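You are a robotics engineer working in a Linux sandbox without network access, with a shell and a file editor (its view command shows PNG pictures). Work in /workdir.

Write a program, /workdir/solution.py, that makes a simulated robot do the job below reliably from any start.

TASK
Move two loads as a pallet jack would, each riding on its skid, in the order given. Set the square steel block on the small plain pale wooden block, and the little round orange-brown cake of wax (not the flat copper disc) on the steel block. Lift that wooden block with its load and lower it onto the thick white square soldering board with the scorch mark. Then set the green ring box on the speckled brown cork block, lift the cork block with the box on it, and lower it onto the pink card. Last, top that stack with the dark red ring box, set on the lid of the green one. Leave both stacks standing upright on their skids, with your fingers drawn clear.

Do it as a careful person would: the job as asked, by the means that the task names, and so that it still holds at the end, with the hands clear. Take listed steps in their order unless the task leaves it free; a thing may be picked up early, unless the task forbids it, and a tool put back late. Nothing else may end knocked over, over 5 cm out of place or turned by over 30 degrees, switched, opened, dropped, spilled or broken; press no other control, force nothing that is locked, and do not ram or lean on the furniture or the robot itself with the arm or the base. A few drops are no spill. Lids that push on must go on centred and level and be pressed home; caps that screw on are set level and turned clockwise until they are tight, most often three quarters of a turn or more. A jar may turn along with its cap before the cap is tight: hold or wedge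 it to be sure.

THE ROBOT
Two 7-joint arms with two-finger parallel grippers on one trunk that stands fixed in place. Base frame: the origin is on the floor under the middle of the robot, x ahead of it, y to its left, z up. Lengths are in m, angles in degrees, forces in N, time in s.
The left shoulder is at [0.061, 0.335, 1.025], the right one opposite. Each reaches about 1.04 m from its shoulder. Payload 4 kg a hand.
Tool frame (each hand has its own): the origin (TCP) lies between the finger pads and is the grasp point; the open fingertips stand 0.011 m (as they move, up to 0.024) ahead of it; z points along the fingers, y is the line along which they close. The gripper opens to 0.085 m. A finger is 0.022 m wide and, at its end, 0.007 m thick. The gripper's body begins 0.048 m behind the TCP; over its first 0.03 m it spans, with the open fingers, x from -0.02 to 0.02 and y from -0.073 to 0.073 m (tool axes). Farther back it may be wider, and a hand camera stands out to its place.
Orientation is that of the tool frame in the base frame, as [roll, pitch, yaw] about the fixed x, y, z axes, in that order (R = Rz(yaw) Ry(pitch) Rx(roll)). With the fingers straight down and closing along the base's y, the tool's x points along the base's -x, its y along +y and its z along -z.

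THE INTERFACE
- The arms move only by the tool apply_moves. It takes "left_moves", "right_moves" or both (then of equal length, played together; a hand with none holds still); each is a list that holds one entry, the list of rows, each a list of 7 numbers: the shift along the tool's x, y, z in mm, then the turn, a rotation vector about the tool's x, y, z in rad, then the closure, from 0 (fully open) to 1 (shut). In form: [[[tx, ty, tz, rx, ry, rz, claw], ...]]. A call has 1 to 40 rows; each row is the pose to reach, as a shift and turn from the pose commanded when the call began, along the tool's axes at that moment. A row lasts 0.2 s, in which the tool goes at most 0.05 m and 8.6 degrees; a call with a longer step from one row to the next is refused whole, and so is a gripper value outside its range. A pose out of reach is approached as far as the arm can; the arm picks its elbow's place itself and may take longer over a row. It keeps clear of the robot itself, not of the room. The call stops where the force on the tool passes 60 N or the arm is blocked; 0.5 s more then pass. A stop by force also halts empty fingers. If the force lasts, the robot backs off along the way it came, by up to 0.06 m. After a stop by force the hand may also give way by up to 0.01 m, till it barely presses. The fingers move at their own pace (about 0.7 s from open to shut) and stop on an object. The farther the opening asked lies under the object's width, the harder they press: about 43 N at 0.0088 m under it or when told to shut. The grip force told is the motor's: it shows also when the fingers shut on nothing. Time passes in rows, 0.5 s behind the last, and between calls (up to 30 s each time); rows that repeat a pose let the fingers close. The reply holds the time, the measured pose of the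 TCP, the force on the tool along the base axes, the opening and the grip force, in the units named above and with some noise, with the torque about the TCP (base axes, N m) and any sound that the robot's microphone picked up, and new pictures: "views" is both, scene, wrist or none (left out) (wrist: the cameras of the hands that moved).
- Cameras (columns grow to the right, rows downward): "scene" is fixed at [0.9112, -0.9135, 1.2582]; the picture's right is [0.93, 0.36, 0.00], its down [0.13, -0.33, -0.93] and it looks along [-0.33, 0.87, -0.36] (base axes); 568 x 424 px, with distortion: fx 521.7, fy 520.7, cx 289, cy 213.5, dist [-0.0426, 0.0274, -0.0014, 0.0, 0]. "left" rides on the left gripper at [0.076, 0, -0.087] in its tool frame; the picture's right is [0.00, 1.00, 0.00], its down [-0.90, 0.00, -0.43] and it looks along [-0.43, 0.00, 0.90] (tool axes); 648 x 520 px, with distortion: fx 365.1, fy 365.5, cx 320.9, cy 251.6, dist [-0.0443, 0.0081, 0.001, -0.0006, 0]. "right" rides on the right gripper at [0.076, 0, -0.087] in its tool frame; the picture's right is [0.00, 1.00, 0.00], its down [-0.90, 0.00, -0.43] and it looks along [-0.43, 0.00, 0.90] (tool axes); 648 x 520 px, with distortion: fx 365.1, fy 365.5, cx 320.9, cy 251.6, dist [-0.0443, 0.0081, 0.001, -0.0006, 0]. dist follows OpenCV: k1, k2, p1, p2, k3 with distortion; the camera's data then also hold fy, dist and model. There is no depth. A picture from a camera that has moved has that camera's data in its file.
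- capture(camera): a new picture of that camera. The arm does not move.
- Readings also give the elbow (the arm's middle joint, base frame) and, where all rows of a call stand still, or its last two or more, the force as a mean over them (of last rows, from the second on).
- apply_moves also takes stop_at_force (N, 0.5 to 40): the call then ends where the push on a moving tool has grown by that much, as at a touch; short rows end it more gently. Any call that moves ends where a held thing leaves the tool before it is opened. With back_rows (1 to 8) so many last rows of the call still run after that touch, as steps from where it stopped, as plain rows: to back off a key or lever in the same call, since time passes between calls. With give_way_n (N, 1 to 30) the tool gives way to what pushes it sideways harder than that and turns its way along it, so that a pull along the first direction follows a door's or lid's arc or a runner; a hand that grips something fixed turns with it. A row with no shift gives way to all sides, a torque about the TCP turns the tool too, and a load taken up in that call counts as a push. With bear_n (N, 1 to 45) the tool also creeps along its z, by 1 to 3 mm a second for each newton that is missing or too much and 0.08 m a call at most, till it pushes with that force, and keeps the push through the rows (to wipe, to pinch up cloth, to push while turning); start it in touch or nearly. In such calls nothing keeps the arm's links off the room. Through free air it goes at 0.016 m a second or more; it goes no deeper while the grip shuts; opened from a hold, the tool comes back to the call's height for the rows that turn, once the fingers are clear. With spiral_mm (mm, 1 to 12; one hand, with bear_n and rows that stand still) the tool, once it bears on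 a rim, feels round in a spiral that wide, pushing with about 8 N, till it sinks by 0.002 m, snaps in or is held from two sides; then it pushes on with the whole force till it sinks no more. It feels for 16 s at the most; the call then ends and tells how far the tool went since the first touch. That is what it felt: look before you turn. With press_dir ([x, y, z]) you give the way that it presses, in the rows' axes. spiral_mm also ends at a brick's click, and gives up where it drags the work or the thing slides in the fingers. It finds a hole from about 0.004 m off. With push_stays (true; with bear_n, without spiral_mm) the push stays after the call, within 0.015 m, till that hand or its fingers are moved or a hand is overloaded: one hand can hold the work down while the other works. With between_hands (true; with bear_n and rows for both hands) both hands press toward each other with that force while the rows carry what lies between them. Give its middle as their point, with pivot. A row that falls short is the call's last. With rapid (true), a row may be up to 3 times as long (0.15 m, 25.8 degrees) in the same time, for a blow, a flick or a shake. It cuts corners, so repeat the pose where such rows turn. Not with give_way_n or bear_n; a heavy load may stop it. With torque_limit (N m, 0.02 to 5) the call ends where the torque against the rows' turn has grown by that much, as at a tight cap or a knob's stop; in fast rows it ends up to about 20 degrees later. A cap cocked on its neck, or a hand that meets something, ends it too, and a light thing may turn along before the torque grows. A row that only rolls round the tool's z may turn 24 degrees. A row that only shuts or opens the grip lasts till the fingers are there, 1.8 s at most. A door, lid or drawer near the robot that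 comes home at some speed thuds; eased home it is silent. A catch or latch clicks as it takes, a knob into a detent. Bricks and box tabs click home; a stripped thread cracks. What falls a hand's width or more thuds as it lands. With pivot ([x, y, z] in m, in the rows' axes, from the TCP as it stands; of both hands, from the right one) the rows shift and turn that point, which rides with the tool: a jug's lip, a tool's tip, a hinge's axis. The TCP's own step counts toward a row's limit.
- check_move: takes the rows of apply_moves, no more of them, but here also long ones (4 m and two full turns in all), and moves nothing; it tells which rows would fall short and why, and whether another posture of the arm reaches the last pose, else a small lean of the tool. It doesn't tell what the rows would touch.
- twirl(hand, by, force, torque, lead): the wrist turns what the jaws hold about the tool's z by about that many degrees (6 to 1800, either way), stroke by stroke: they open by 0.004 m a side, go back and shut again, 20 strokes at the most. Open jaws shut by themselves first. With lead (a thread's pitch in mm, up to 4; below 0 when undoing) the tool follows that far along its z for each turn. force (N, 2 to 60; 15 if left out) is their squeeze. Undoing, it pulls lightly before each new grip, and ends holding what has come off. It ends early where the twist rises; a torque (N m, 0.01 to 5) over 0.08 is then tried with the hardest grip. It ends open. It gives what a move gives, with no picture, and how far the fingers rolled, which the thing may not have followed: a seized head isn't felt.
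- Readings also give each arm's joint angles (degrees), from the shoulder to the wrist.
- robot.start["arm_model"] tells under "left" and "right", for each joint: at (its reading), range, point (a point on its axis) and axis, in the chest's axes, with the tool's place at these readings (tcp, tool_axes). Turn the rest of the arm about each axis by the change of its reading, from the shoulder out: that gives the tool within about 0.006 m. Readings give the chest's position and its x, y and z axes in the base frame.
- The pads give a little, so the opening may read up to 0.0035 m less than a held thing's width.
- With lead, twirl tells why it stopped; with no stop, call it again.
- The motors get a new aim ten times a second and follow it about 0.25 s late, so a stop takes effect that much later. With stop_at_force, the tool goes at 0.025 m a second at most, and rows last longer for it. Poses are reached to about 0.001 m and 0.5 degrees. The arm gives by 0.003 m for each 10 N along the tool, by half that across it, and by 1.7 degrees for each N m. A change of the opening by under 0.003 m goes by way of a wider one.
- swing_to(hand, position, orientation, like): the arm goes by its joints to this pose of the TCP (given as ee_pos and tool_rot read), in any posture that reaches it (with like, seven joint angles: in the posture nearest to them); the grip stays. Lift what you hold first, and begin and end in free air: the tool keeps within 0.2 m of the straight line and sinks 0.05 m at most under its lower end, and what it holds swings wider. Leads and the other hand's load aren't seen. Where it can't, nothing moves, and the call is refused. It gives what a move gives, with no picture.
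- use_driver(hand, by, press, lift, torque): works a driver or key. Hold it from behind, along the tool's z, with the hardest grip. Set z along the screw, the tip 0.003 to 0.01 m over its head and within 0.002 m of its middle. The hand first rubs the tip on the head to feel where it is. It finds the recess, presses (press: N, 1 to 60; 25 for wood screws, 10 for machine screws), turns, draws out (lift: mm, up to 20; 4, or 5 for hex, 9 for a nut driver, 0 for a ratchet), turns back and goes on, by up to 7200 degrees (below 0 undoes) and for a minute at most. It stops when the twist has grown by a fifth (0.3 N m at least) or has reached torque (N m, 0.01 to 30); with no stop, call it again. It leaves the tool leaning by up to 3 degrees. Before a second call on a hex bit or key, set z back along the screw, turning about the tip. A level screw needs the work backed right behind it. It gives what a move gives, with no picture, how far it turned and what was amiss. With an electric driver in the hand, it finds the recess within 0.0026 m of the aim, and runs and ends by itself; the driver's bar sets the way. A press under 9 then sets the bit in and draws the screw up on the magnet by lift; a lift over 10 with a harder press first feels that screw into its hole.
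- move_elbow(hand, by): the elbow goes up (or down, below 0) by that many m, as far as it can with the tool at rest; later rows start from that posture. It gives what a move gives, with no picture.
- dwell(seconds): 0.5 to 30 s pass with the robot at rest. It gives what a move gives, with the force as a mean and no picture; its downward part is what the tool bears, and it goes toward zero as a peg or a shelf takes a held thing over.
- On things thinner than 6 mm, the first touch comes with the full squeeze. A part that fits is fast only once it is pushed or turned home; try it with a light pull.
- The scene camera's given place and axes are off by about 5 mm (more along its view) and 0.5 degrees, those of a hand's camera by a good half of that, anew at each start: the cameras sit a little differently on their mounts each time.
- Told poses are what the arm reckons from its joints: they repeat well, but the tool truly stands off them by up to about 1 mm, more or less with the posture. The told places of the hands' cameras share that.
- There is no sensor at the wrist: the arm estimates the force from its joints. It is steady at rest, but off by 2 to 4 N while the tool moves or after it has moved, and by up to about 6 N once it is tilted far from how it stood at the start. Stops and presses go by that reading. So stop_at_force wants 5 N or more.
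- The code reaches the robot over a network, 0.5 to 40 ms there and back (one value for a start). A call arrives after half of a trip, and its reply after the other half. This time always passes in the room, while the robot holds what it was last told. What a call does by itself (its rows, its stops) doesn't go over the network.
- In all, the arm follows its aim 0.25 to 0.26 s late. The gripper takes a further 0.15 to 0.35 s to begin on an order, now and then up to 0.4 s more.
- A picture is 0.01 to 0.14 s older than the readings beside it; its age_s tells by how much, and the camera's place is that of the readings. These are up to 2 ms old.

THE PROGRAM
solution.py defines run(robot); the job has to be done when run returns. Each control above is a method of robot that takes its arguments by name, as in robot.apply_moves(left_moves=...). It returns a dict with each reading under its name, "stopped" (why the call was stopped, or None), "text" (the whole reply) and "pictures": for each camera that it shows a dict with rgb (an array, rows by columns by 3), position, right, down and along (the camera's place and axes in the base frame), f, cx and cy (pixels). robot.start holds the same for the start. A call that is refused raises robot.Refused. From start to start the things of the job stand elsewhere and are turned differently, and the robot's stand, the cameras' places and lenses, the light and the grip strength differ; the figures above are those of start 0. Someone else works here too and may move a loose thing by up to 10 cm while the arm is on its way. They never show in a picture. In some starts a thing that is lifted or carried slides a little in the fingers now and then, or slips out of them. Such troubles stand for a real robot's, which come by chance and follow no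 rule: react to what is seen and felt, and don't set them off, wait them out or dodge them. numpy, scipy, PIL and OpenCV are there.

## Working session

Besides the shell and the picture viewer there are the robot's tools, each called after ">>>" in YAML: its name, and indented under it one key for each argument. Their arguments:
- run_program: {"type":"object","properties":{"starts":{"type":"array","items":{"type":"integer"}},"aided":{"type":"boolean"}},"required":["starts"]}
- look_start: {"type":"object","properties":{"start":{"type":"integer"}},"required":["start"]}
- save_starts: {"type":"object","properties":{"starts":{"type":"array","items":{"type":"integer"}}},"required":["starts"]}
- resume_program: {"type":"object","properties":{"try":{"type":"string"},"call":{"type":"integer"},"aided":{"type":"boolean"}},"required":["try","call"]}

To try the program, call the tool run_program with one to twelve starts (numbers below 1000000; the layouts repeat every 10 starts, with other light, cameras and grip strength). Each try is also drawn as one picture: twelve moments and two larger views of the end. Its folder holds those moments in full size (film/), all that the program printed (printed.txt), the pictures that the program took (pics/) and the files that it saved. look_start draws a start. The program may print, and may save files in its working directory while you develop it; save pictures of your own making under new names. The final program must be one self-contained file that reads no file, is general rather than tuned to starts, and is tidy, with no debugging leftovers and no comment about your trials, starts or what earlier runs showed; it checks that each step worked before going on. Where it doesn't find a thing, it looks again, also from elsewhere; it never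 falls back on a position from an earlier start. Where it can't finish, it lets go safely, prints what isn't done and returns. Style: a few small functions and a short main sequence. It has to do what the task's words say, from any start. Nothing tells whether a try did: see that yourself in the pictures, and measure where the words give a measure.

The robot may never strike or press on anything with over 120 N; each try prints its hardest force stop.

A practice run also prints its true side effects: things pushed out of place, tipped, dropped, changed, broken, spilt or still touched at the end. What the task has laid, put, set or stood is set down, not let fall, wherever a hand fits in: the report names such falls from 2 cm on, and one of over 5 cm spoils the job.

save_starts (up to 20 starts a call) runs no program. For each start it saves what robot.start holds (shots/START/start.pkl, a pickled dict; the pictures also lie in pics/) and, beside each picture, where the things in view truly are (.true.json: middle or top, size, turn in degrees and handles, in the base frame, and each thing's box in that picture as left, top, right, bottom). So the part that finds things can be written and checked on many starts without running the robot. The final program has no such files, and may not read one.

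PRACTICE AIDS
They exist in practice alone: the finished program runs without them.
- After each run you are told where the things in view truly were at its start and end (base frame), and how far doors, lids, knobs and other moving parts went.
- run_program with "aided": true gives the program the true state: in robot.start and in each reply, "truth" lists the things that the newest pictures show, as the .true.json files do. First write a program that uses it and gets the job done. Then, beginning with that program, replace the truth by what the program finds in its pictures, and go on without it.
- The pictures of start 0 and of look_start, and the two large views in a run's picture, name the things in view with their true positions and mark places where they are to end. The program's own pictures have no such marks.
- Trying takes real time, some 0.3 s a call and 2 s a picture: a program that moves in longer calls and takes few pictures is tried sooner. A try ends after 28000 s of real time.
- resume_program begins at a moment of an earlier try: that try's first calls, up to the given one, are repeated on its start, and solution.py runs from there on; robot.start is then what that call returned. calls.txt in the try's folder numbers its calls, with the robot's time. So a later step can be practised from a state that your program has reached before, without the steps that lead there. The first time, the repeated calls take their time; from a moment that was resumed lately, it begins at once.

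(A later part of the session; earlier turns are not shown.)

```bash
cd /workdir/dev && ls -la && cat main.py
```

```text
total 8812
drwxr-xr-x 2 agent agent    4096 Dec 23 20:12 .
drwxr-xr-x 7 agent agent    4096 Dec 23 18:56 ..
-rw-r--r-- 1 agent agent  499597 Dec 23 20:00 a.png
-rw-r--r-- 1 agent agent   11960 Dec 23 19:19 aided.py
-rw-r--r-- 1 agent agent 3120813 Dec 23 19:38 b.png
-rwxr-xr-x 1 agent agent      63 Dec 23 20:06 build.sh
-rw-r--r-- 1 agent agent    2405 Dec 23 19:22 cal.py
-rw-r--r-- 1 agent agent    2020 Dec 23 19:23 cal2.py
-rw-r--r-- 1 agent agent    1916 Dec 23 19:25 cal3.py
-rw-r--r-- 1 agent agent    1477 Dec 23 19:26 cal4.py
-rw-r--r-- 1 agent agent    1923 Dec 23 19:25 camtrue.pkl
-rw-r--r-- 1 agent agent    2311 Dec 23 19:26 col.py
-rw-r--r-- 1 agent agent     902 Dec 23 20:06 common.py
-rw-r--r-- 1 agent agent     571 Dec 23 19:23 data.py
-rw-r--r-- 1 agent agent    1482 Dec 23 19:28 ev.py
-rw-r--r-- 1 agent agent    1545 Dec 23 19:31 ev2.py
-rw-r--r-- 1 agent agent     947 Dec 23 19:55 ev3.py
-rw-r--r-- 1 agent agent    1683 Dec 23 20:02 ev4.py
-rw-r--r-- 1 agent agent   69722 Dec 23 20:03 ev4_0.pkl
-rw-r--r-- 1 agent agent   72051 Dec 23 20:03 ev4_1.pkl
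-rw-r--r-- 1 agent agent     441 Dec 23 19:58 ev4s.py
-rw-r--r-- 1 agent agent   55960 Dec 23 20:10 g0.png
-rw-r--r-- 1 agent agent   54944 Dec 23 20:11 g1.png
-rw-r--r-- 1 agent agent   45268 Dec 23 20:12 g2.png
-rw-r--r-- 1 agent agent   45327 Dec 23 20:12 g3.png
-rw-r--r-- 1 agent agent 4852656 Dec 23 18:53 g4.png
-rw-r--r-- 1 agent agent    1135 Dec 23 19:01 grip.py
-rw-r--r-- 1 agent agent    4044 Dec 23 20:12 hooks.py
-rw-r--r-- 1 agent agent   32987 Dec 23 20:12 main.py
-rw-r--r-- 1 agent agent    1423 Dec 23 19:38 off.pkl
-rw-r--r-- 1 agent agent    2983 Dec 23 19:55 off2.pkl
-rw-r--r-- 1 agent agent     993 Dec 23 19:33 ov.py
-rw-r--r-- 1 agent agent   12594 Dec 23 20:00 p1.py
-rw-r--r-- 1 agent agent   10219 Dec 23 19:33 percept.py
-rw-r--r-- 1 agent agent     637 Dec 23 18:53 show.py
-rw-r--r-- 1 agent agent     664 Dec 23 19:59 t1.py
-rw-r--r-- 1 agent agent     865 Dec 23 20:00 t2.py
-rw-r--r-- 1 agent agent     919 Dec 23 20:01 t3.py
-rw-r--r-- 1 agent agent     580 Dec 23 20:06 t4.py
-rw-r--r-- 1 agent agent     557 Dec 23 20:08 t5.py
"""Load two skids and move them like a pallet jack, guided by the hand cameras.

Lengths are in m and angles in degrees. A thing's place is the middle of its top face with
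yaw, pitch and roll; a hand's pose is the tool point with heading and forward tilt.
"""
import itertools

import cv2
import numpy as np
from scipy import ndimage, optimize
from scipy.spatial.transform import Rotation

STEPS = [("steel", "wood"), ("wax", "steel"), ("wood", "board"),
         ("green", "cork"), ("cork", "card"), ("red", "green")]
# Length, width, height; whatever rides comes before what carries it.
SIZE = {"wax": (0.02, 0.02, 0.014), "red": (0.05, 0.05, 0.036), "green": (0.05, 0.05, 0.036),
        "steel": (0.064, 0.064, 0.019), "cork": (0.11, 0.062, 0.03), "wood": (0.1, 0.07, 0.016),
        "card": (0.127, 0.076, 0.002), "board": (0.17, 0.15, 0.011), "slate": (0.33, 0.205, 0.004)}
BEVEL = {"cork": 0.004, "green": 0.003, "red": 0.003, "wood": 0.002}
# Ranges of hue, saturation, value and grain.
LOOKS = {"wax": ((32, 58), (0.4, 0.8), (0.25, 1), (0, 1)),
         "red": ((-35, 10), (0.36, 0.72), (0.08, 0.68), (0, 1)),
         "green": ((105, 200), (0.15, 0.7), (0.05, 0.75), (0, 1)),
         "steel": ((-90, 270), (0, 0.25), (0, 1), (0, 1)),
         "cork": ((20, 45), (0.25, 0.7), (0.3, 1), (0.014, 1)),
         "wood": ((28, 65), (0.18, 0.65), (0.25, 1), (0, 1)),
         "card": ((-65, 3), (0.1, 0.48), (0.45, 1), (0, 1)),
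         "board": ((-90, 270), (0, 0.33), (0.5, 1), (0, 1)),
         "slate": ((-90, 270), (0, 0.3), (0.08, 0.6), (0, 1)),
         "bench": ((28, 65), (0.25, 0.9), (0.3, 1), (0, 1)),
         "glare": ((-90, 270), (0, 0.25), (0.9, 1), (0, 1))}
# Contrast of the fainter things' edges, and grades of a match.
CONTRAST = {"wax": 0.55, "cork": 0.65}
LIKELY, GOOD, SURE = 0.2, 0.3, 0.4
# Height of the fingertips over the thing's underside, and how far the jaws squeeze.
GRIP = {"steel": (0.003, 0.012), "wood": (0.003, 0.012), "cork": (0.015, 0.012),
        "wax": (0.003, 0.002), "green": (0.008, 0.006), "red": (0.008, 0.006)}
BOXES = ("green", "red")

BENCH = 0.853
CELL = 0.0025
GRID = np.dstack(np.meshgrid(np.arange(0.42, 1.02, CELL), np.arange(-0.68, 0.68, CELL), [BENCH]))
OPEN = 0.0853
UP = np.array([0, 0, 1, 0, 0])
ATTEMPTS = 12


class Trouble(Exception):
    """A step did not go as planned."""


# Geometry

def wrap(angle, period=360):
    return (angle + period / 2) % period - period / 2


def symmetry(name):
    return 15 if name == "wax" else 90 if SIZE[name][0] == SIZE[name][1] else 180


def outline(name, n=16):
    """Points round the top face, n to a side, and their outward normals."""
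    if name == "wax":
        a = np.arange(4 * n) * np.pi / (2 * n)
        normal = np.c_[np.cos(a), np.sin(a), 0 * a]
        return normal * SIZE[name] / 2, normal
    normal = np.repeat([[1, 0, 0], [0, 1, 0], [-1, 0, 0], [0, -1, 0]], n, axis=0)
    along = np.tile(np.linspace(-0.9, 0.9, n), 4)[:, None] * np.cross([0, 0, 1], normal)
    return (normal + along) * SIZE[name] / 2, normal


def placed(points, place):
    """Points of a thing in the base frame, for one place or a list of them."""
    place = np.asarray(place, float)
    axes = Rotation.from_euler("ZYX", place[..., 3:], degrees=True).inv().as_matrix()
    return points @ axes + place[..., None, :3]


def solid(name, place):
    rim = outline(name)[0]
    return placed(np.vstack([rim, rim - [0, 0, SIZE[name][2]]]), place)


def within(points, name, place, slack=0):
    """Whether all these points lie over or under the thing."""
    local = placed(points - place[:3], [0, 0, 0, -place[3], 0, 0])
    return (np.abs(local[..., :2]) < np.array(SIZE[name][:2]) / 2 + slack).all()


def cells(points):
    """Column and row of the bench map under each point."""
    index = np.round((points - GRID[0, 0])[:, :2] / CELL).astype(np.int32)
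    return np.clip(index, 0, np.array(GRID.shape[1::-1], np.int32) - 1)


def widen(heights, reach):
    return cv2.dilate(heights, cv2.getStructuringElement(cv2.MORPH_ELLIPSE, (2 * round(reach / CELL) + 1,) * 2))


def headroom(points, heights):
    """How far the lowest of these points stays above a height map."""
    column, row = cells(points).T
    return (points[:, 2] - heights[row, column]).min()


def turn(pose):
    return Rotation.from_euler("xyz", [180, -pose[4], pose[3]], degrees=True)


def tip(width):
    """How far the fingertips stand ahead of the tool point."""
    return np.sqrt(0.0575 ** 2 - (width / 2 - 0.0057) ** 2) - 0.033


def hand_parts(width):
    """Corners of the pads, links, knuckles and palm in the tool frame."""
    y, z = width / 2, tip(width)
    prisms = [(0.011, [(y, z), (y + 0.01, z), (y + 0.014, z - 0.04), (y, z - 0.04)]),
              (0.014, [(y, z - 0.04), (y + 0.03, z - 0.042), (0.073, -0.09), (0.02, -0.09)]),
              (0.019, [(y - 0.002, z - 0.041), (y + 0.014, z - 0.041), (0.04, -0.09), (0.006, -0.07)]),
              (0.015, [(0, -0.056), (0.03, -0.056), (0.04, -0.1), (0, -0.1)])]
    return [np.array([(x, side * a, b) for x in (-half, half) for a, b in quad])
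            for half, quad in prisms for side in (1, -1)]


def hand_points(width):
    """Points that fill the fingers, the gripper's body and its camera, in the tool frame."""
    y, z = width / 2, tip(width)
    boxes = [((-0.011, 0.011), (y, y + 0.012), (z - 0.036, z)),
             ((-0.014, 0.014), (y, y + 0.03), (z - 0.05, z - 0.035)),
             ((-0.02, 0.02), (0, 0.073), (-0.085, -0.05)),
             ((-0.06, 0.1), (0, 0.016), (-0.12, -0.075))]
    grids = [np.meshgrid(*[np.linspace(a, b, 2 + int((b - a) / 0.012)) for a, b in box]) for box in boxes]
    points = np.vstack([np.stack(grid, -1).reshape(-1, 3) for grid in grids])
    return np.vstack([points, points * [1, -1, 1]])


def climb(score, start, span, rounds=4, n=5):
    """Maximise a score on ever finer grids round a start."""
    best, span = np.array(start, float), np.array(span, float)
    grid = np.stack(np.meshgrid(*[np.linspace(-1, 1, n) if s else [0] for s in span]), -1)
    for _ in range(rounds):
        tries = best + grid.reshape(-1, len(span)) * span
        best, span = tries[score(tries).argmax()], span / 2
    return best


# Seeing

class View:
    """A hand camera's picture as a field of edge directions and a field of colours."""

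    def __init__(self, picture, pose, width, mount):
        K = np.array([[picture["f"], 0, picture["cx"]], [0, picture["fy"], picture["cy"]], [0, 0, 1]])
        rgb = cv2.undistort(picture["rgb"], K, np.array(picture["dist"], float))
        scale = np.clip((picture["position"][2] - BENCH - 0.02) / 0.3, 0.4, 1)
        rgb = cv2.resize(rgb, None, fx=scale, fy=scale, interpolation=cv2.INTER_AREA).astype(np.float32)
        shrink = [[scale, 0, (scale - 1) / 2], [0, scale, (scale - 1) / 2], [0, 0, 1]]
        self.matrix = shrink @ K @ [picture["right"], picture["down"], picture["along"]]
        self.pose, self.width = pose, width
        self.eye = picture["position"] + turn(pose).apply(mount)
        log = cv2.GaussianBlur(np.log(rgb + 40), None, 1.2)
        gx, gy = cv2.Sobel(log, -1, 1, 0, scale=1 / 8), cv2.Sobel(log, -1, 0, 1, scale=1 / 8)
        xx, yy, xy = (gx * gx).sum(2), (gy * gy).sum(2), (gx * gy).sum(2)
        peak = cv2.dilate(xx + yy, np.ones((5, 5))) + 4 * np.median(xx + yy) + 0.008 ** 2
        self.edges = np.dstack([yy - xx, -2 * xy]) / peak[..., None]
        hue, sat, val = cv2.split(cv2.cvtColor(cv2.GaussianBlur(rgb, None, 1.5) / 255, cv2.COLOR_RGB2HSV))
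        grain = cv2.blur(np.abs(log[..., 1] - cv2.GaussianBlur(log[..., 1], None, 4)), (9, 9))
        self.colours = np.dstack([(hue + 90) % 360 - 90, sat * val / np.maximum(val, 0.25), val, grain])

    def project(self, points):
        q = (points - self.eye) @ self.matrix.T
        return (q[..., :2] / np.maximum(q[..., 2:], 0.005)).astype(np.float32)

    def sample(self, image, points):
        return cv2.remap(image, self.project(points), None, cv2.INTER_LINEAR)

    def clear(self, solids=()):
        """Mask of the pixels that neither the hand nor these solids hide."""
        mask = np.ones(self.edges.shape[:2], np.float32)
        hand = [turn(self.pose).apply(part) + self.pose[:3] for part in hand_parts(self.width)]
        for corners in [*hand, *solids]:
            cv2.fillConvexPoly(mask, cv2.convexHull(self.project(corners).astype(np.int32)), 0)
        return cv2.erode(mask, np.ones((7, 7)), borderValue=0)

    def like(self, name):
        return cv2.inRange(self.colours, *np.array(LOOKS[name], float).T).astype(np.float32) / 255

    def along(self, points, tangents, edges=None):
        """How well the picture's edges run along these tangents, from -1 to 1."""
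        step = self.project(points + 0.002 * tangents) - self.project(points)
        angle = 2 * np.arctan2(step[..., 1], step[..., 0])
        edge = self.sample(self.edges if edges is None else edges, points)
        return edge[..., 0] * np.cos(angle) + edge[..., 1] * np.sin(angle)


def mount_error(views):
    """How far the camera sits off its told place, from where it sees its own finger pads."""
    ends = np.array([((-7, 0, -1.3), (7, 0, -1.3)), ((-10.6, 0, -6), (-10.6, 0, -30)),
                     ((11, 1.4, -6), (11, 1.4, -34)), ((11, 6.6, -6), (11, 6.6, -34)),
                     ((11, 1, -4.2), (11, 6, -4.2)), ((11, 2, -38.6), (11, 6, -38.6))]) / 1000
    ends += [0, views[0].width / 2, tip(views[0].width)]
    a, b = np.vstack([ends, ends * [1, -1, 1]]).transpose(1, 0, 2)
    points, tangents = np.linspace(a, b, 8).reshape(-1, 3), np.tile(b - a, (8, 1))

    def score(errors):
        return sum(view.along((points - errors[:, None]) @ turn(view.pose).as_matrix().T + view.pose[:3],
                              turn(view.pose).apply(tangents)).mean(1) for view in views)

    return climb(score, climb(score, np.zeros(3), [0.009] * 3, 1, 23), [0.001] * 3)


class Fit:
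    """Matches one thing's edges and colour to some views."""

    def __init__(self, name, views, covers=()):
        self.name, self.round = name, name == "wax"
        self.layers = [(view, view.clear(covers), view.like(name)) for view in views]

    def sides(self, places):
        """For each place and side, the summed edge match and how much of the side is in view."""
        rim, normal = outline(self.name)
        bevel = BEVEL.get(self.name, 0)
        top, foot = (placed(rim - [0, 0, depth], places) for depth in (bevel, SIZE[self.name][2] - bevel))
        out, tangent = (placed(v, places) - places[:, None, :3] for v in (normal, np.cross([0, 0, 1], normal)))
        total, seen = np.zeros((2, *top.shape[:2]))
        for view, clear, _ in self.layers:
            if view.sample(clear, top[:1]).any():
                facing = 0.5 * ((out * (view.eye - foot)).sum(-1) > 0.01)
                for points, weight in ((top, 1 - facing), (foot, facing)):
                    weight = weight * view.sample(clear, points)
                    total += weight * view.along(points, tangent)
                    seen += weight
        return total.reshape(len(places), 4, -1).mean(2), seen.reshape(len(places), 4, -1).mean(2)

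    def score(self, places, start):
        total, seen = self.sides(places)
        stray = (places - start) / [0.018, 0.018, 0.1, 27, 130, 130]
        return total.sum(1) / (seen.sum(1) + 0.5) - (stray ** 2).sum(1)

    def hidden(self, place):
        return self.sides(place[None])[1].max() <= 0.12

    def quality(self, place, sides=3):
        """Grade of the match: enough sides must be in view, each with its edge, and the top have its colour."""
        total, seen = (a[0] for a in self.sides(place[None]))
        match = (total / (seen + 0.05))[seen > 0.12]
        if len(match) < sides:
            return 0
        face = placed(np.vstack([outline(self.name)[0] * s for s in (0.3, 0.55, 0.75, 0.85)]), place[None])
        right = sum(view.sample(clear * like, face).sum() for view, clear, like in self.layers)
        shown = sum(view.sample(clear, face).sum() for view, clear, _ in self.layers)
        colour = min(1, (right + 2) / (shown + 2) / 0.7)
        return colour * (match.mean() + match.min()) / 2 / CONTRAST.get(self.name, 1)

    def slide(self, start, reach=0.005):
        """The best place near this one at the same height."""
        twist = 0 if self.round else min(8, 70 * reach / SIZE[self.name][0])
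        place = climb(lambda p: self.score(p, start), start, [reach, reach, 0, twist, 0, 0], 1, 9)
        return climb(lambda p: self.score(p, start), place, [0.002, 0.002, 0, twist / 2, 0, 0])

    def tumble(self, start):
        """The best place near this one at any height and lean."""
        span = np.array([0.012, 0.012, 0.015, 10, 35, 35])
        return optimize.differential_evolution(
            lambda p: -self.score(p.T, start), np.c_[start - span, start + span], x0=start, maxiter=50,
< truncated lines 310-408 >
...      place = fits[name].find(last.get(name))
            if place is not None:
                self.places[name] = place
            elif name in last and self.riders(name, last[name]):
                self.places[name] = last[name]
        for name, place in reversed(self.places.items()):
            fit = fits[name]
            flat = fit.slide(np.r_[place[:2], self.support(name) + SIZE[name][2], place[3], 0, 0], 0.003)
            if abs(flat[2] - place[2]) < 0.006 or fit.quality(flat) > 0.75 * fit.quality(place):
                self.places[name] = flat
        self.clutter = clutter(views, self.solids())

    def fit(self, name, view):
        return Fit(name, [view], self.solids(self.places[name][2] + 0.003))

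    def grade(self, name, view, update=False):
        """How well the thing shows where it is believed to be; a good match may correct the belief."""
        fit = self.fit(name, view)
        place = fit.slide(self.places[name])
        quality = fit.quality(place, sides=1)
        if update and quality > GOOD:
            self.places[name] = place
        return quality

    def follow(self, names, before, after):
        """Move these things along with a hand that went from one pose to another."""
        twist = after[3] - before[3]
        for name in names:
            place = self.places[name]
            middle = placed(place[:3] - before[:3], [*after[:3], twist, 0, 0])[0]
            self.places[name] = np.r_[middle, place[3] + twist, place[4:]]


# Moving

class Arm:
    def __init__(self, robot, side):
        self.robot, self.side, self.sign = robot, side, 1 if side == "left" else -1
        self.claw, self.mount = 0.0, np.zeros(3)
        roll = robot.start[side + "_joint angles"][6]
        self.read(robot.start, -90 * self.sign * np.sign(roll))

    def read(self, reply, heading):
        """Take in a reply; the heading given tells which way round the wrist is wound."""
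        angles = reply[self.side + "_tool_rot"]
        self.reply, self.axes = reply, Rotation.from_euler("xyz", angles, degrees=True)
        self.pose = np.r_[reply[self.side + "_ee_pos"], heading + wrap(angles[2] - heading), -angles[1]]
        self.width = reply[self.side + "_gripper_width"]
        self.holding = reply[self.side + "_grasp_force"] > 2

    def rows(self, poses):
        back = self.axes.inv()
        return {self.side + "_moves": [[[*1000 * back.apply(pose[:3] - self.pose[:3]),
                                         *(back * turn(pose)).as_rotvec(), self.claw] for pose in poses]]}

    def move(self, *poses, step=0.045, **options):
        """Go through these poses, easing in and out, at most a step a row; returns why it stopped, if it did."""
        way = np.vstack([self.pose, *poses])
        legs = np.diff(way, axis=0)
        rows = np.maximum(np.linalg.norm(legs[:, :3], axis=1) / step, np.linalg.norm(legs[:, 3:], axis=1) / 7)
        marks = np.r_[0, np.cumsum(rows)]
        calls = int(marks[-1] / 24) + 1
        n = int(marks[-1] / calls * np.pi / 2) + 2
        ease = 0.5 - 0.5 * np.cos(np.pi * np.r_[1:n + 1, n] / n)
        for call in range(calls):
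            path = np.column_stack([np.interp(marks[-1] * (call + ease) / calls, marks, axis) for axis in way.T])
            reply = self.robot.apply_moves(**self.rows(path), **options)
            self.read(reply, (self.pose[3] + path[-1, 3]) / 2)
            if reply["stopped"]:
                return reply["stopped"]
        return None

    def go(self, *poses, **options):
        """Like move, but anything short of arriving is trouble."""
        stopped = self.move(*poses, **options)
        if stopped or np.linalg.norm(self.pose[:3] - poses[-1][:3]) > 0.006:
            raise Trouble(f"the {self.side} hand did not arrive: {stopped or 'out of reach'}")

    def reaches(self, *poses):
        way = [self.pose, *poses]
        path = np.vstack([np.linspace(a, b, 4)[1:] for a, b in zip(way, way[1:])])
        return "short" not in self.robot.check_move(**self.rows(path))["text"]

    def aim_jaws(self, width):
        """Set the opening that the fingers take up during the next move."""
        self.claw = float(np.clip(1 - width / OPEN, 0, 1))

    def grip(self, width):
        self.aim_jaws(width)
        self.read(self.robot.apply_moves(**{self.side + "_moves": [[[0] * 6 + [self.claw]]]}), self.pose[3])

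    def view(self):
        return View(self.robot.capture(camera=self.side)["pictures"][self.side], self.pose, self.width, self.mount)

    def touch_down(self, height):
        """Sink gently until something is felt, which should be at about this height."""
        for z in np.maximum(height - np.array([0.004, 0.012, 0.04, 0.12]), BENCH + 0.01):
            if self.move(np.r_[self.pose[:2], z, self.pose[3:]], step=0.002, stop_at_force=7):
                return

    def withdraw(self):
        """Set down anything still held, rise clear and wait at the side."""
        if self.holding:
            self.touch_down(self.pose[2])
            self.grip(self.width + 0.016)
        for _ in range(2):
            if self.pose[2] < BENCH + 0.15:
                self.move(np.r_[self.pose[:2], BENCH + 0.17, self.pose[3:]], step=0.025)
        self.aim_jaws(OPEN)
        rest = np.array([0.49, 0.42 * self.sign, 1.14, 0, 25])
        if np.linalg.norm(self.pose[:3] - rest[:3]) > 0.05:
            self.move(rest)

    def strain(self, pose):
        """A cost for stretching or winding the arm to this pose."""
        wrist = pose[:3] - turn(pose).apply([0, 0, 0.31]) - [0.061, 0.335 * self.sign, 0.965]
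        reach, twist = np.linalg.norm(wrist), abs(pose[3] - np.degrees(np.arctan2(wrist[1], wrist[0])))
        if reach > 0.725 or twist > 150:
            return np.inf
        return 200 * max(reach - 0.62, 0) ** 2 + 100 * max(0.38 - reach, 0) ** 2 + (twist / 120) ** 2


def pose_over(spot, width, heading, tilt):
    """The pose that has the pads over a spot and their lowest corner at its height."""
    end, lean = tip(width), np.radians(tilt)
    offset = [(0.011 - end) * np.sin(lean), 0, end * np.cos(lean) + 0.011 * np.sin(lean)]
    return np.r_[placed(offset, [*spot, heading, 0, 0])[0], heading, tilt]


def grip_pose(name, place, level, heading, tilt):
    """The pose that holds the thing at this place, standing on this level, nearest to a heading."""
    if name != "wax":
        heading += wrap(place[3] - heading, symmetry(name))
    return pose_over([*place[:2], level + GRIP[name][0]], SIZE[name][1], heading, tilt)


class Transfer:
    """One step of the job: a thing, with what rides on it, goes onto its base."""

    def __init__(self, bench, name, base):
        for thing in (name, base):
            if thing not in bench.places:
                raise Trouble(f"the {thing} is not to be seen")
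        self.bench, self.name, self.base = bench, name, base
        self.stack = bench.stack(name)
        self.heights = bench.heights(self.stack)
        self.level = max(bench.support(name), bench.places[name][2] - SIZE[name][2] - 0.014)
        self.tall = max(bench.places[thing][2] for thing in self.stack) - self.level
        self.arm = self.gap = self.pick = self.drop = None

    def options(self, arm, gap, tilt, place, level, margins):
        """Costs and poses of the ways to have the fingers round the thing at a place."""
        points = hand_points(gap)
        for heading in wrap(place[3] + np.arange(0, 360, symmetry(self.name))):
            pose = grip_pose(self.name, place, level, heading, tilt)
            if (cost := arm.strain(pose)) < np.inf:
                hand = turn(pose).apply(points) + pose[:3]
                sure, guessed = (sum(headroom(hand, heights) < 0.001 for heights in maps) for maps in margins)
                askew = np.ptp(placed(outline(self.name)[0], place)[:, 2]) > 0.006 and abs(
                    placed(placed([0, 1, 0], [0, 0, 0, heading - place[3], 0, 0]), [0, 0, 0, *place[3:]])[0, 2])
                yield cost + sure ** 2 / 6 + guessed ** 2 / 12 + 10 * askew, pose

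    def plan(self, arms, failed):
        """Choose hand, opening, tilt and headings: in easy reach, clear of other things, unlike failed tries."""
        name, places = self.name, self.bench.places
        margins = [[widen(heights, k * CELL) for k in range(7)] for heights in (self.heights, self.bench.clutter)]
        plans = []
        for arm, spare, tilt in itertools.product(arms, (0.024, 0.013), range(0, 56, 5)):
            gap = min(OPEN, SIZE[name][1] + spare)
            picks = self.options(arm, gap, tilt, places[name], self.level, margins)
            drops = self.options(arm, gap, tilt, places[self.base], places[self.base][2], margins)
            for (first, pick), (second, drop) in itertools.product(picks, drops):
                cost = first + second + 1.5 * (spare < 0.02) + (tilt / 35) ** 2 + ((drop[3] - pick[3]) / 150) ** 2
                cost += sum(np.abs((pick - old) / [0.02, 0.02, 0.02, 30, 12]).max() < 1 for old in failed)
                plans.append((cost, arm, gap, pick, drop))
        for _, arm, gap, pick, drop in sorted(plans, key=lambda plan: plan[0])[:40:2]:
            if arm.reaches(pick + 0.13 * UP, pick, pick + 0.05 * UP, drop + 0.05 * UP, drop, drop + 0.13 * UP):
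                self.arm, self.gap, self.pick, self.drop = arm, gap, pick, drop
                return
        raise Trouble(f"no hand can take the {name} to the {self.base}")

    def confirm(self, names, least, update=False):
        view = self.arm.view()
        grades = [self.bench.grade(name, view, update) for name in names]
        if (min if update else max)(grades) < least:
            raise Trouble(f"the {self.name} is not as it should be")

    def take(self):
        """Come down round the thing, seeing at each stage that it is still there, and grip it."""
        arm, name = self.arm, self.name
        arm.go(self.pick + 0.13 * UP)
        self.confirm(self.stack[1:] or [name], GOOD, update=True)
        self.pick = grip_pose(name, self.bench.places[name], self.level, *self.pick[3:])
        arm.aim_jaws(self.gap)
        arm.go(self.pick + (self.tall + 0.01) * UP)
        self.confirm(self.stack, LIKELY)
        arm.go(self.pick, step=0.008, stop_at_force=10)
        self.confirm(self.stack, LIKELY)
        arm.grip(SIZE[name][1] - GRIP[name][1])
        self.check_hold()

    def check_hold(self):
        if not self.arm.holding or abs(self.arm.width - SIZE[self.name][1]) > 0.004:
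            raise Trouble(f"the {self.name} is not in the fingers")

    def carry(self, start, end):
        """Carry the load level from over one pose to over another, just clear of what lies between."""
        underside = solid(self.name, self.bench.places[self.name])
        underside[:, 2] = start[2] - self.pick[2] + self.level
        underside = np.vstack([underside, (underside + underside.mean(0)) / 2])
        body = np.vstack([hand_points(self.arm.width), turn(start).inv().apply(underside - start[:3])])
        ground = widen(np.maximum(self.heights, self.bench.clutter), 0.015).clip(BENCH + 0.012)
        path = np.linspace(start, end, 30)
        need = np.array([pose[2] + 0.02 - headroom(turn(pose).apply(body) + pose[:3], ground) for pose in path])
        along = np.linalg.norm((path - start) * [1, 1, 0, 0.001, 0], axis=1)
        path[:, 2] = (need - 0.7 * np.abs(along - along[:, None])).max(1)
        for poses, step in ((path[:1], 0.01), (path, 0.025)):
            self.arm.go(*poses, step=step)
            self.check_hold()
        self.bench.follow(self.stack, start, self.arm.pose)

    def deliver(self):
        """Bring the load onto its base and let go; if the base has gone, bring it back."""
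        arm, bench = self.arm, self.bench
        self.carry(self.pick, self.drop)
        over, view = arm.pose, arm.view()
        hidden = bench.fit(self.base, view).hidden(bench.places[self.base])
        there = hidden or bench.grade(self.base, view) > LIKELY
        if not there or arm.move(self.drop + 0.018 * UP, step=0.008, stop_at_force=10):
            self.check_hold()
            self.carry(over, self.pick)
            raise Trouble(f"the way onto the {self.base} is not as it should be")
        arm.touch_down(self.drop[2])
        bench.follow(self.stack, over, self.drop)
        bench.places[self.name][[2, 4, 5]] = bench.places[self.base][2] + SIZE[self.name][2], 0, 0
        arm.grip(self.gap)
        arm.go(self.drop + (self.tall + 0.01) * UP, step=0.02)

    def check(self):
        """See from above that the load stands on its base; shut a lid that has come ajar."""
        arm, bench, name = self.arm, self.bench, self.name
        arm.aim_jaws(OPEN)
        arm.go(self.drop + 0.13 * UP)
        if name in BOXES and bench.grade(name, arm.view()) < SURE:
            self.shut_lid()
        self.confirm(self.stack[1:] or [name], GOOD, update=True)
        if not all(bench.rests_on(*step) for step in STEPS if step[0] in self.stack):
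            raise Trouble(f"the {name} does not sit well on the {self.base}")

    def shut_lid(self):
        arm, high = self.arm, self.arm.pose
        lid = pose_over(self.bench.places[self.name][:3], 0, *high[3:])
        arm.grip(0)
        arm.go(lid + 0.04 * UP)
        arm.move(lid - 0.002 * UP, step=0.003, stop_at_force=7)
        arm.go(high)
        arm.grip(OPEN)


def survey(arms, bench, shift):
    """Picture the whole bench from above with both hands and locate everything."""
    views = []
    for arm in arms:
        own = []
        for x, y in ((0.49, 0.14), (0.66, 0.14), (0.66, 0.42), (0.49, 0.42)):
            arm.move(np.array([x + shift, (y + shift) * arm.sign, 1.14, 0, 25]))
            own.append(arm.view())
        error = mount_error(own)
        arm.mount = arm.mount + error
        for view in own:
            view.eye += turn(view.pose).apply(error)
        views += own
    bench.locate(views)


def withdraw(arms):
    for arm in arms:
        arm.withdraw()


def undone(bench):
    return [step for step in STEPS if not bench.rests_on(*step)]


def run(robot):
    arms, bench, failed = [Arm(robot, "left"), Arm(robot, "right")], Bench(), []
    for attempt in range(ATTEMPTS):
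        withdraw(arms)
        survey(arms, bench, (0, 0.025, -0.025)[attempt % 3])
        if not undone(bench):
            print("Both stacks stand in place.")
            return
        try:
            for name, base in undone(bench):
                step = Transfer(bench, name, base)
                step.plan(arms, failed)
                failed.append(step.pick)
                step.take()
                failed.pop()
                step.deliver()
                step.check()
                withdraw(arms)
        except (Trouble, robot.Refused) as trouble:
            print(f"Looking again: {trouble}.")
    withdraw(arms)
    print("Not done:", ", ".join(f"{name} onto {base}" for name, base in undone(bench)))
```

```bash
cd /workdir/dev && cat hooks.py build.sh; ls /workdir /workdir/runs
```

```text
# ---- development hooks (not part of the final program) ----
import pickle, sys, time
DROPS = {}
_out = open('debug.txt', 'w'); LOG = []; TRUE = {}; CLOCK = [0]
np.set_printoptions(suppress=True, precision=3, linewidth=220)
def dbg(*a): print('%6.1f' % CLOCK[0], *a, file=_out, flush=True)
def note_truth(r):
    T = r.get('truth') or []
    names = {'steel bench block': 'steel', 'wooden block': 'wood', 'beeswax cake': 'wax', 'sanding block': 'cork', 'index card': 'card', 'soldering board': 'board', 'slate tile': 'slate'}
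    for t in T:
        n = names.get(t['name'])
        if t['name'] == 'ring box':
            lids = [(np.linalg.norm(np.subtract(l['centre'], t['centre'])) + (l['centre'][2] < t['centre'][2] - 0.01) * 0.01, l['name'].split()[0]) for l in T if 'ring box lid' in l['name']]
            if lids and min(lids)[0] < 0.04: n = min(lids)[1]
        if n and 'centre' in t:
            TRUE[n] = np.array([*t['centre'][:2], t['centre'][2] - t['size'][2] / 2 + SIZE[n][2], t['yaw'] + 90 * (n in ('board', 'slate')), t['tilt']])
def versus(n, p):
    if n not in TRUE: return ''
    t = TRUE[n]
    return 'err %s %.0f' % (np.round(1000 * (p[:3] - t[:3]), 1), wrap(p[3] - t[3], symmetry(n)) * (n != 'wax')) + (' TILT %d' % t[4] if t[4] > 3 else '')
def hook(cls, name):
    def deco(f):
        old = getattr(cls, name); setattr(cls, name, lambda self, *a, **k: f(old, self, *a, **k))
    return deco
@hook(Arm, 'move')
def _(old, self, *poses, **k):
    r = old(self, *poses, **k); CLOCK[0] = self.reply['clock']; s = self.side
    dbg('   move', s[0], self.pose.round(3), 'off', np.round(1000 * (self.pose - poses[-1])[:3], 1), 'F', self.reply[s + '_contact_force'], 'w', self.width, self.reply[s + '_grasp_force'], 'zmax %.3f' % max(p[2] for p in poses) if len(poses) > 1 else '', (r or '')[:75], [l for l in self.reply['text'].split('\n') if 'heard' in l] or '')
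    return r
@hook(Arm, 'grip')
def _(old, self, w):
    old(self, w); dbg('   grip %.4f' % w, self.width, self.reply[self.side + '_grasp_force'], self.reply[self.side + '_contact_force'])
@hook(Arm, 'reaches')
def _(old, self, *p):
    r = old(self, *p)
    if not r: dbg('   unreachable', self.side, p[1], p[4])
    return r
@hook(Arm, 'view')
def _(old, self):
    r = self.robot.capture(camera=self.side); note_truth(r)
    pic = dict(r['pictures'][self.side]); v = View(pic, self.pose, self.width, self.mount)
    pic['rgb'] = cv2.imencode('.png', pic['rgb'])[1]
    f = sys._getframe(2); tag = f.f_code.co_name + ' ' + f.f_back.f_code.co_name
    LOG.append(dict(tag=tag, side=self.side, pic=pic, all=dict(TRUE), raw=r.get('truth'), pose=self.pose, width=self.width, mount=self.mount, places={k: p.copy() for k, p in BENCHES[-1].places.items()}))
    return v
BENCHES = []
@hook(Bench, '__init__')
def _(old, self): old(self); BENCHES.append(self)
@hook(Bench, 'grade')
def _(old, self, n, view, update=False):
    q = old(self, n, view, update); dbg('  grade', len(LOG) - 1, n, '%.2f' % q, 'upd' * update, versus(n, self.places[n])); return q
@hook(Bench, 'locate')
def _(old, self, views):
    t = time.process_time(); old(self, views); dbg('LOCATE', len(LOG) - 8, '%.0f s' % (time.process_time() - t), 'missing', [n for n in SIZE if n not in self.places], 'undone', [s[0] for s in undone(self)])
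    for n, p in self.places.items(): dbg('   found', n, p.round(3), 'q %.2f' % Fit(n, views, self.solids(p[2] + 0.003)).quality(p), versus(n, p))
    cv2.imwrite('map%d.png' % len(LOG), np.clip((np.maximum(self.heights([]), self.clutter) - BENCH) * 3000, 0, 255).T[::-1, ::-1])
@hook(Transfer, 'plan')
def _(old, self, *a):
    old(self, *a); dbg('PLAN', self.stack, self.base, self.arm.side, '%.3f' % self.gap, self.pick, self.drop)
@hook(Transfer, 'shut_lid')
def _(old, self): dbg('LID'); print('lid', self.name); old(self)
@hook(Trouble, '__init__')
def _(old, self, m): old(self, m); dbg('TROUBLE', m)
_run = run
def run(robot):
    try:
        note_truth(robot.start); _run(robot)
    finally:
        pickle.dump(LOG, open('log.pkl', 'wb'))
#!/bin/sh
cd /workdir/dev && cat main.py "$@" > ../solution.py
/workdir:
dev
pics
runs
shots
solution.py
start0

/workdir/runs:
002_start5
003_start3
004_start13
005_start0
006_start1
006_start2
006_start3
006_start4
006_start5
006_start6
006_start7
006_start8
006_start9
007_start20
007_start21
007_start22
007_start23
007_start24
007_start25
007_start26
007_start27
007_start28
007_start29
007_start30
007_start31
008_start20
```

```bash
cd /workdir/dev && sed -n 225,345p main.py
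```

```text
        top, foot = (placed(rim - [0, 0, depth], places) for depth in (bevel, SIZE[self.name][2] - bevel))
        out, tangent = (placed(v, places) - places[:, None, :3] for v in (normal, np.cross([0, 0, 1], normal)))
        total, seen = np.zeros((2, *top.shape[:2]))
        for view, clear, _ in self.layers:
            if view.sample(clear, top[:1]).any():
                facing = 0.5 * ((out * (view.eye - foot)).sum(-1) > 0.01)
                for points, weight in ((top, 1 - facing), (foot, facing)):
                    weight = weight * view.sample(clear, points)
                    total += weight * view.along(points, tangent)
                    seen += weight
        return total.reshape(len(places), 4, -1).mean(2), seen.reshape(len(places), 4, -1).mean(2)

    def score(self, places, start):
        total, seen = self.sides(places)
        stray = (places - start) / [0.018, 0.018, 0.1, 27, 130, 130]
        return total.sum(1) / (seen.sum(1) + 0.5) - (stray ** 2).sum(1)

    def hidden(self, place):
        return self.sides(place[None])[1].max() <= 0.12

    def quality(self, place, sides=3):
        """Grade of the match: enough sides must be in view, each with its edge, and the top have its colour."""
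        total, seen = (a[0] for a in self.sides(place[None]))
        match = (total / (seen + 0.05))[seen > 0.12]
        if len(match) < sides:
            return 0
        face = placed(np.vstack([outline(self.name)[0] * s for s in (0.3, 0.55, 0.75, 0.85)]), place[None])
        right = sum(view.sample(clear * like, face).sum() for view, clear, like in self.layers)
        shown = sum(view.sample(clear, face).sum() for view, clear, _ in self.layers)
        colour = min(1, (right + 2) / (shown + 2) / 0.7)
        return colour * (match.mean() + match.min()) / 2 / CONTRAST.get(self.name, 1)

    def slide(self, start, reach=0.005):
        """The best place near this one at the same height."""
        twist = 0 if self.round else min(8, 70 * reach / SIZE[self.name][0])
        place = climb(lambda p: self.score(p, start), start, [reach, reach, 0, twist, 0, 0], 1, 9)
        return climb(lambda p: self.score(p, start), place, [0.002, 0.002, 0, twist / 2, 0, 0])

    def tumble(self, start):
        """The best place near this one at any height and lean."""
        span = np.array([0.012, 0.012, 0.015, 10, 35, 35])
        return optimize.differential_evolution(
            lambda p: -self.score(p.T, start), np.c_[start - span, start + span], x0=start, maxiter=50,
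            popsize=25, tol=0, polish=False, vectorized=True, updating="deferred", seed=0).x

    def template(self, yaw):
        """Kernels for the two edge channels and for the wrong-colour channel of the top face."""
        rim, normal = (placed(v, [0, 0, 0, yaw, 0, 0])[:, :2] for v in outline(self.name, 24))
        half = int(np.abs(rim).max() / CELL) + 2
        kernels = np.zeros((3, 2 * half + 1, 2 * half + 1), np.float32)
        column, row = np.round(rim / CELL + half).astype(int).T
        angle = 2 * np.arctan2(normal[:, 1], normal[:, 0])
        np.add.at(kernels, (slice(2), row, column), -np.array([np.cos(angle), np.sin(angle)]) / len(rim))
        cv2.fillConvexPoly(kernels[2], np.round(0.85 * rim / CELL + half).astype(np.int32), 1)
        kernels[2] *= -0.6 / kernels[2].sum()
        return kernels

    def search(self, rise):
        """The likeliest places on the whole bench, with the underside this far above it."""
        grid = GRID + [0, 0, rise + SIZE[self.name][2]]
        maps = np.zeros((*grid.shape[:2], 4), np.float32)
        for view, clear, like in self.layers:
            blur = 255 * CELL / (view.eye[2] - grid[0, 0, 2])
            soft = cv2.GaussianBlur(view.edges, None, blur) * (1 + blur / 2)
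            edges = [view.along(grid, np.array(tangent), soft) for tangent in ([1, 0, 0], [1, 1, 0])]
            layers = [*edges, 1 - view.sample(like, grid), np.ones(grid.shape[:2])]
            maps += np.dstack(layers) * view.sample(clear, grid)[..., None]
        maps /= maps[..., 3:] + 0.3
        yaws = np.arange(0, 1 if self.round else symmetry(self.name), 5)
        scores = [sum(cv2.filter2D(maps[..., k], -1, kernel, borderType=cv2.BORDER_CONSTANT)
                      for k, kernel in enumerate(self.template(yaw))) for yaw in yaws]
        best, yaw = np.max(scores, 0), yaws[np.argmax(scores, 0)]
        peaks = sorted(zip(*np.nonzero(best >= cv2.dilate(best, np.ones((9, 9))))), key=lambda p: -best[p])
        return [self.slide(np.r_[grid[p], yaw[p], 0, 0]) for p in peaks[:3]]

    def find(self, last=None):
        """Look where the thing last was, then on the bench top, then higher up; None if it is nowhere."""
        if last is not None and self.quality(place := self.slide(last)) > GOOD:
            return place
        tries = self.search(0)
        if max(map(self.quality, tries)) < SURE:
            tries += [place for rise in np.arange(0.007, 0.075, 0.007) for place in self.search(rise)]
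        place = self.tumble(max(tries, key=self.quality))
        return place if self.quality(place) > SURE else None


def clutter(views, solids):
    """Guessed heights of whatever else is on the bench: the wider a patch, the taller."""
    bare = shown = 0
    for view in views:
        clear = view.clear(solids) * (1 - view.like("glare"))
        bare, shown = bare + view.sample(clear * view.like("bench"), GRID), shown + view.sample(clear, GRID)
    front = min((corners[:, 0].mean() for corners in solids), default=0)  # nearer than this may be floor
    odd = (bare + 0.2 < 0.55 * shown) & (GRID[..., 0] > front)
    patches = ndimage.label(ndimage.binary_opening(odd, iterations=2))[0]
    across = np.sqrt(np.bincount(patches.ravel())) * CELL
    return widen(BENCH + (patches > 0) * np.clip(1.3 * across, 0.027, 0.055)[patches], 0.005)


class Bench:
    """Where the things are, as last seen or carried."""

    def __init__(self):
        self.places, self.clutter = {}, None

    def solids(self, above=0):
        return [solid(name, place) for name, place in self.places.items() if place[2] > above]

    def riders(self, name, place):
        return [other for other, at in self.places.items()
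                if other != name and at[2] > place[2] + 0.005 and within(at[:3], name, place)]

    def stack(self, name):
        return [name, *self.riders(name, self.places[name])]

    def support(self, name):
        """Height of the surface under the thing's middle."""
        place = self.places[name]
        return max([BENCH] + [at[2] for other, at in self.places.items() if other != name
                              and at[2] < place[2] - SIZE[name][2] + 0.008 and within(place[:3], other, at)])
```

```bash
cd /workdir/runs/008_start20 && ls; grep -n -A14 "PLAN \['green', 'cork'\]" debug.txt | tail -40; grep -n "PLAN" debug.txt
```

```text
calls.txt
debug.txt
film
film.png
log.pkl
map29.png
map40.png
map56.png
map8.png
map81.png
pics
printed.txt
solution.py
21:  41.5 PLAN ['steel'] wood left 0.085 [0.587 0.346 0.874 4.962 0.   ] [  0.591   0.186   0.89  -36.574   0.   ]
39:  82.9 PLAN ['wax'] steel left 0.044 [  0.816   0.198   0.883 -14.786  30.   ] [  0.585   0.19    0.918 -21.232  30.   ]
57: 110.6 PLAN ['wood', 'wax', 'steel'] board right 0.085 [ 0.589  0.184  0.876 53.426 35.   ] [ 0.797 -0.065  0.891 -4.132 35.   ]
93: 154.7 PLAN ['wood', 'wax', 'steel'] board right 0.085 [ 0.605  0.163  0.876 47.796 35.   ] [ 0.797 -0.066  0.891 -4.26  35.   ]
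131: 220.7 PLAN ['wood', 'wax', 'steel'] board right 0.085 [ 0.604  0.164  0.876 48.19  35.   ] [ 0.796 -0.065  0.891 -4.132 35.   ]
155: 268.7 PLAN ['green'] cork right 0.074 [ 0.597 -0.151  0.884 49.79  15.   ] [ 0.596  0.03   0.914 21.72  15.   ]
183: 303.8 PLAN ['green'] cork right 0.074 [ 0.632 -0.056  0.884 57.696 10.   ] [ 0.596  0.031  0.914 21.641 10.   ]
202: 337.9 PLAN ['cork', 'green'] card right 0.085 [ 0.595  0.031  0.889 21.641 20.   ] [ 0.776 -0.306  0.891 -2.507 20.   ]
221: 369.8 PLAN ['red'] green right 0.074 [ 0.612 -0.462  0.885 68.47  25.   ] [ 0.773 -0.303  0.953 -3.382 25.   ]
```

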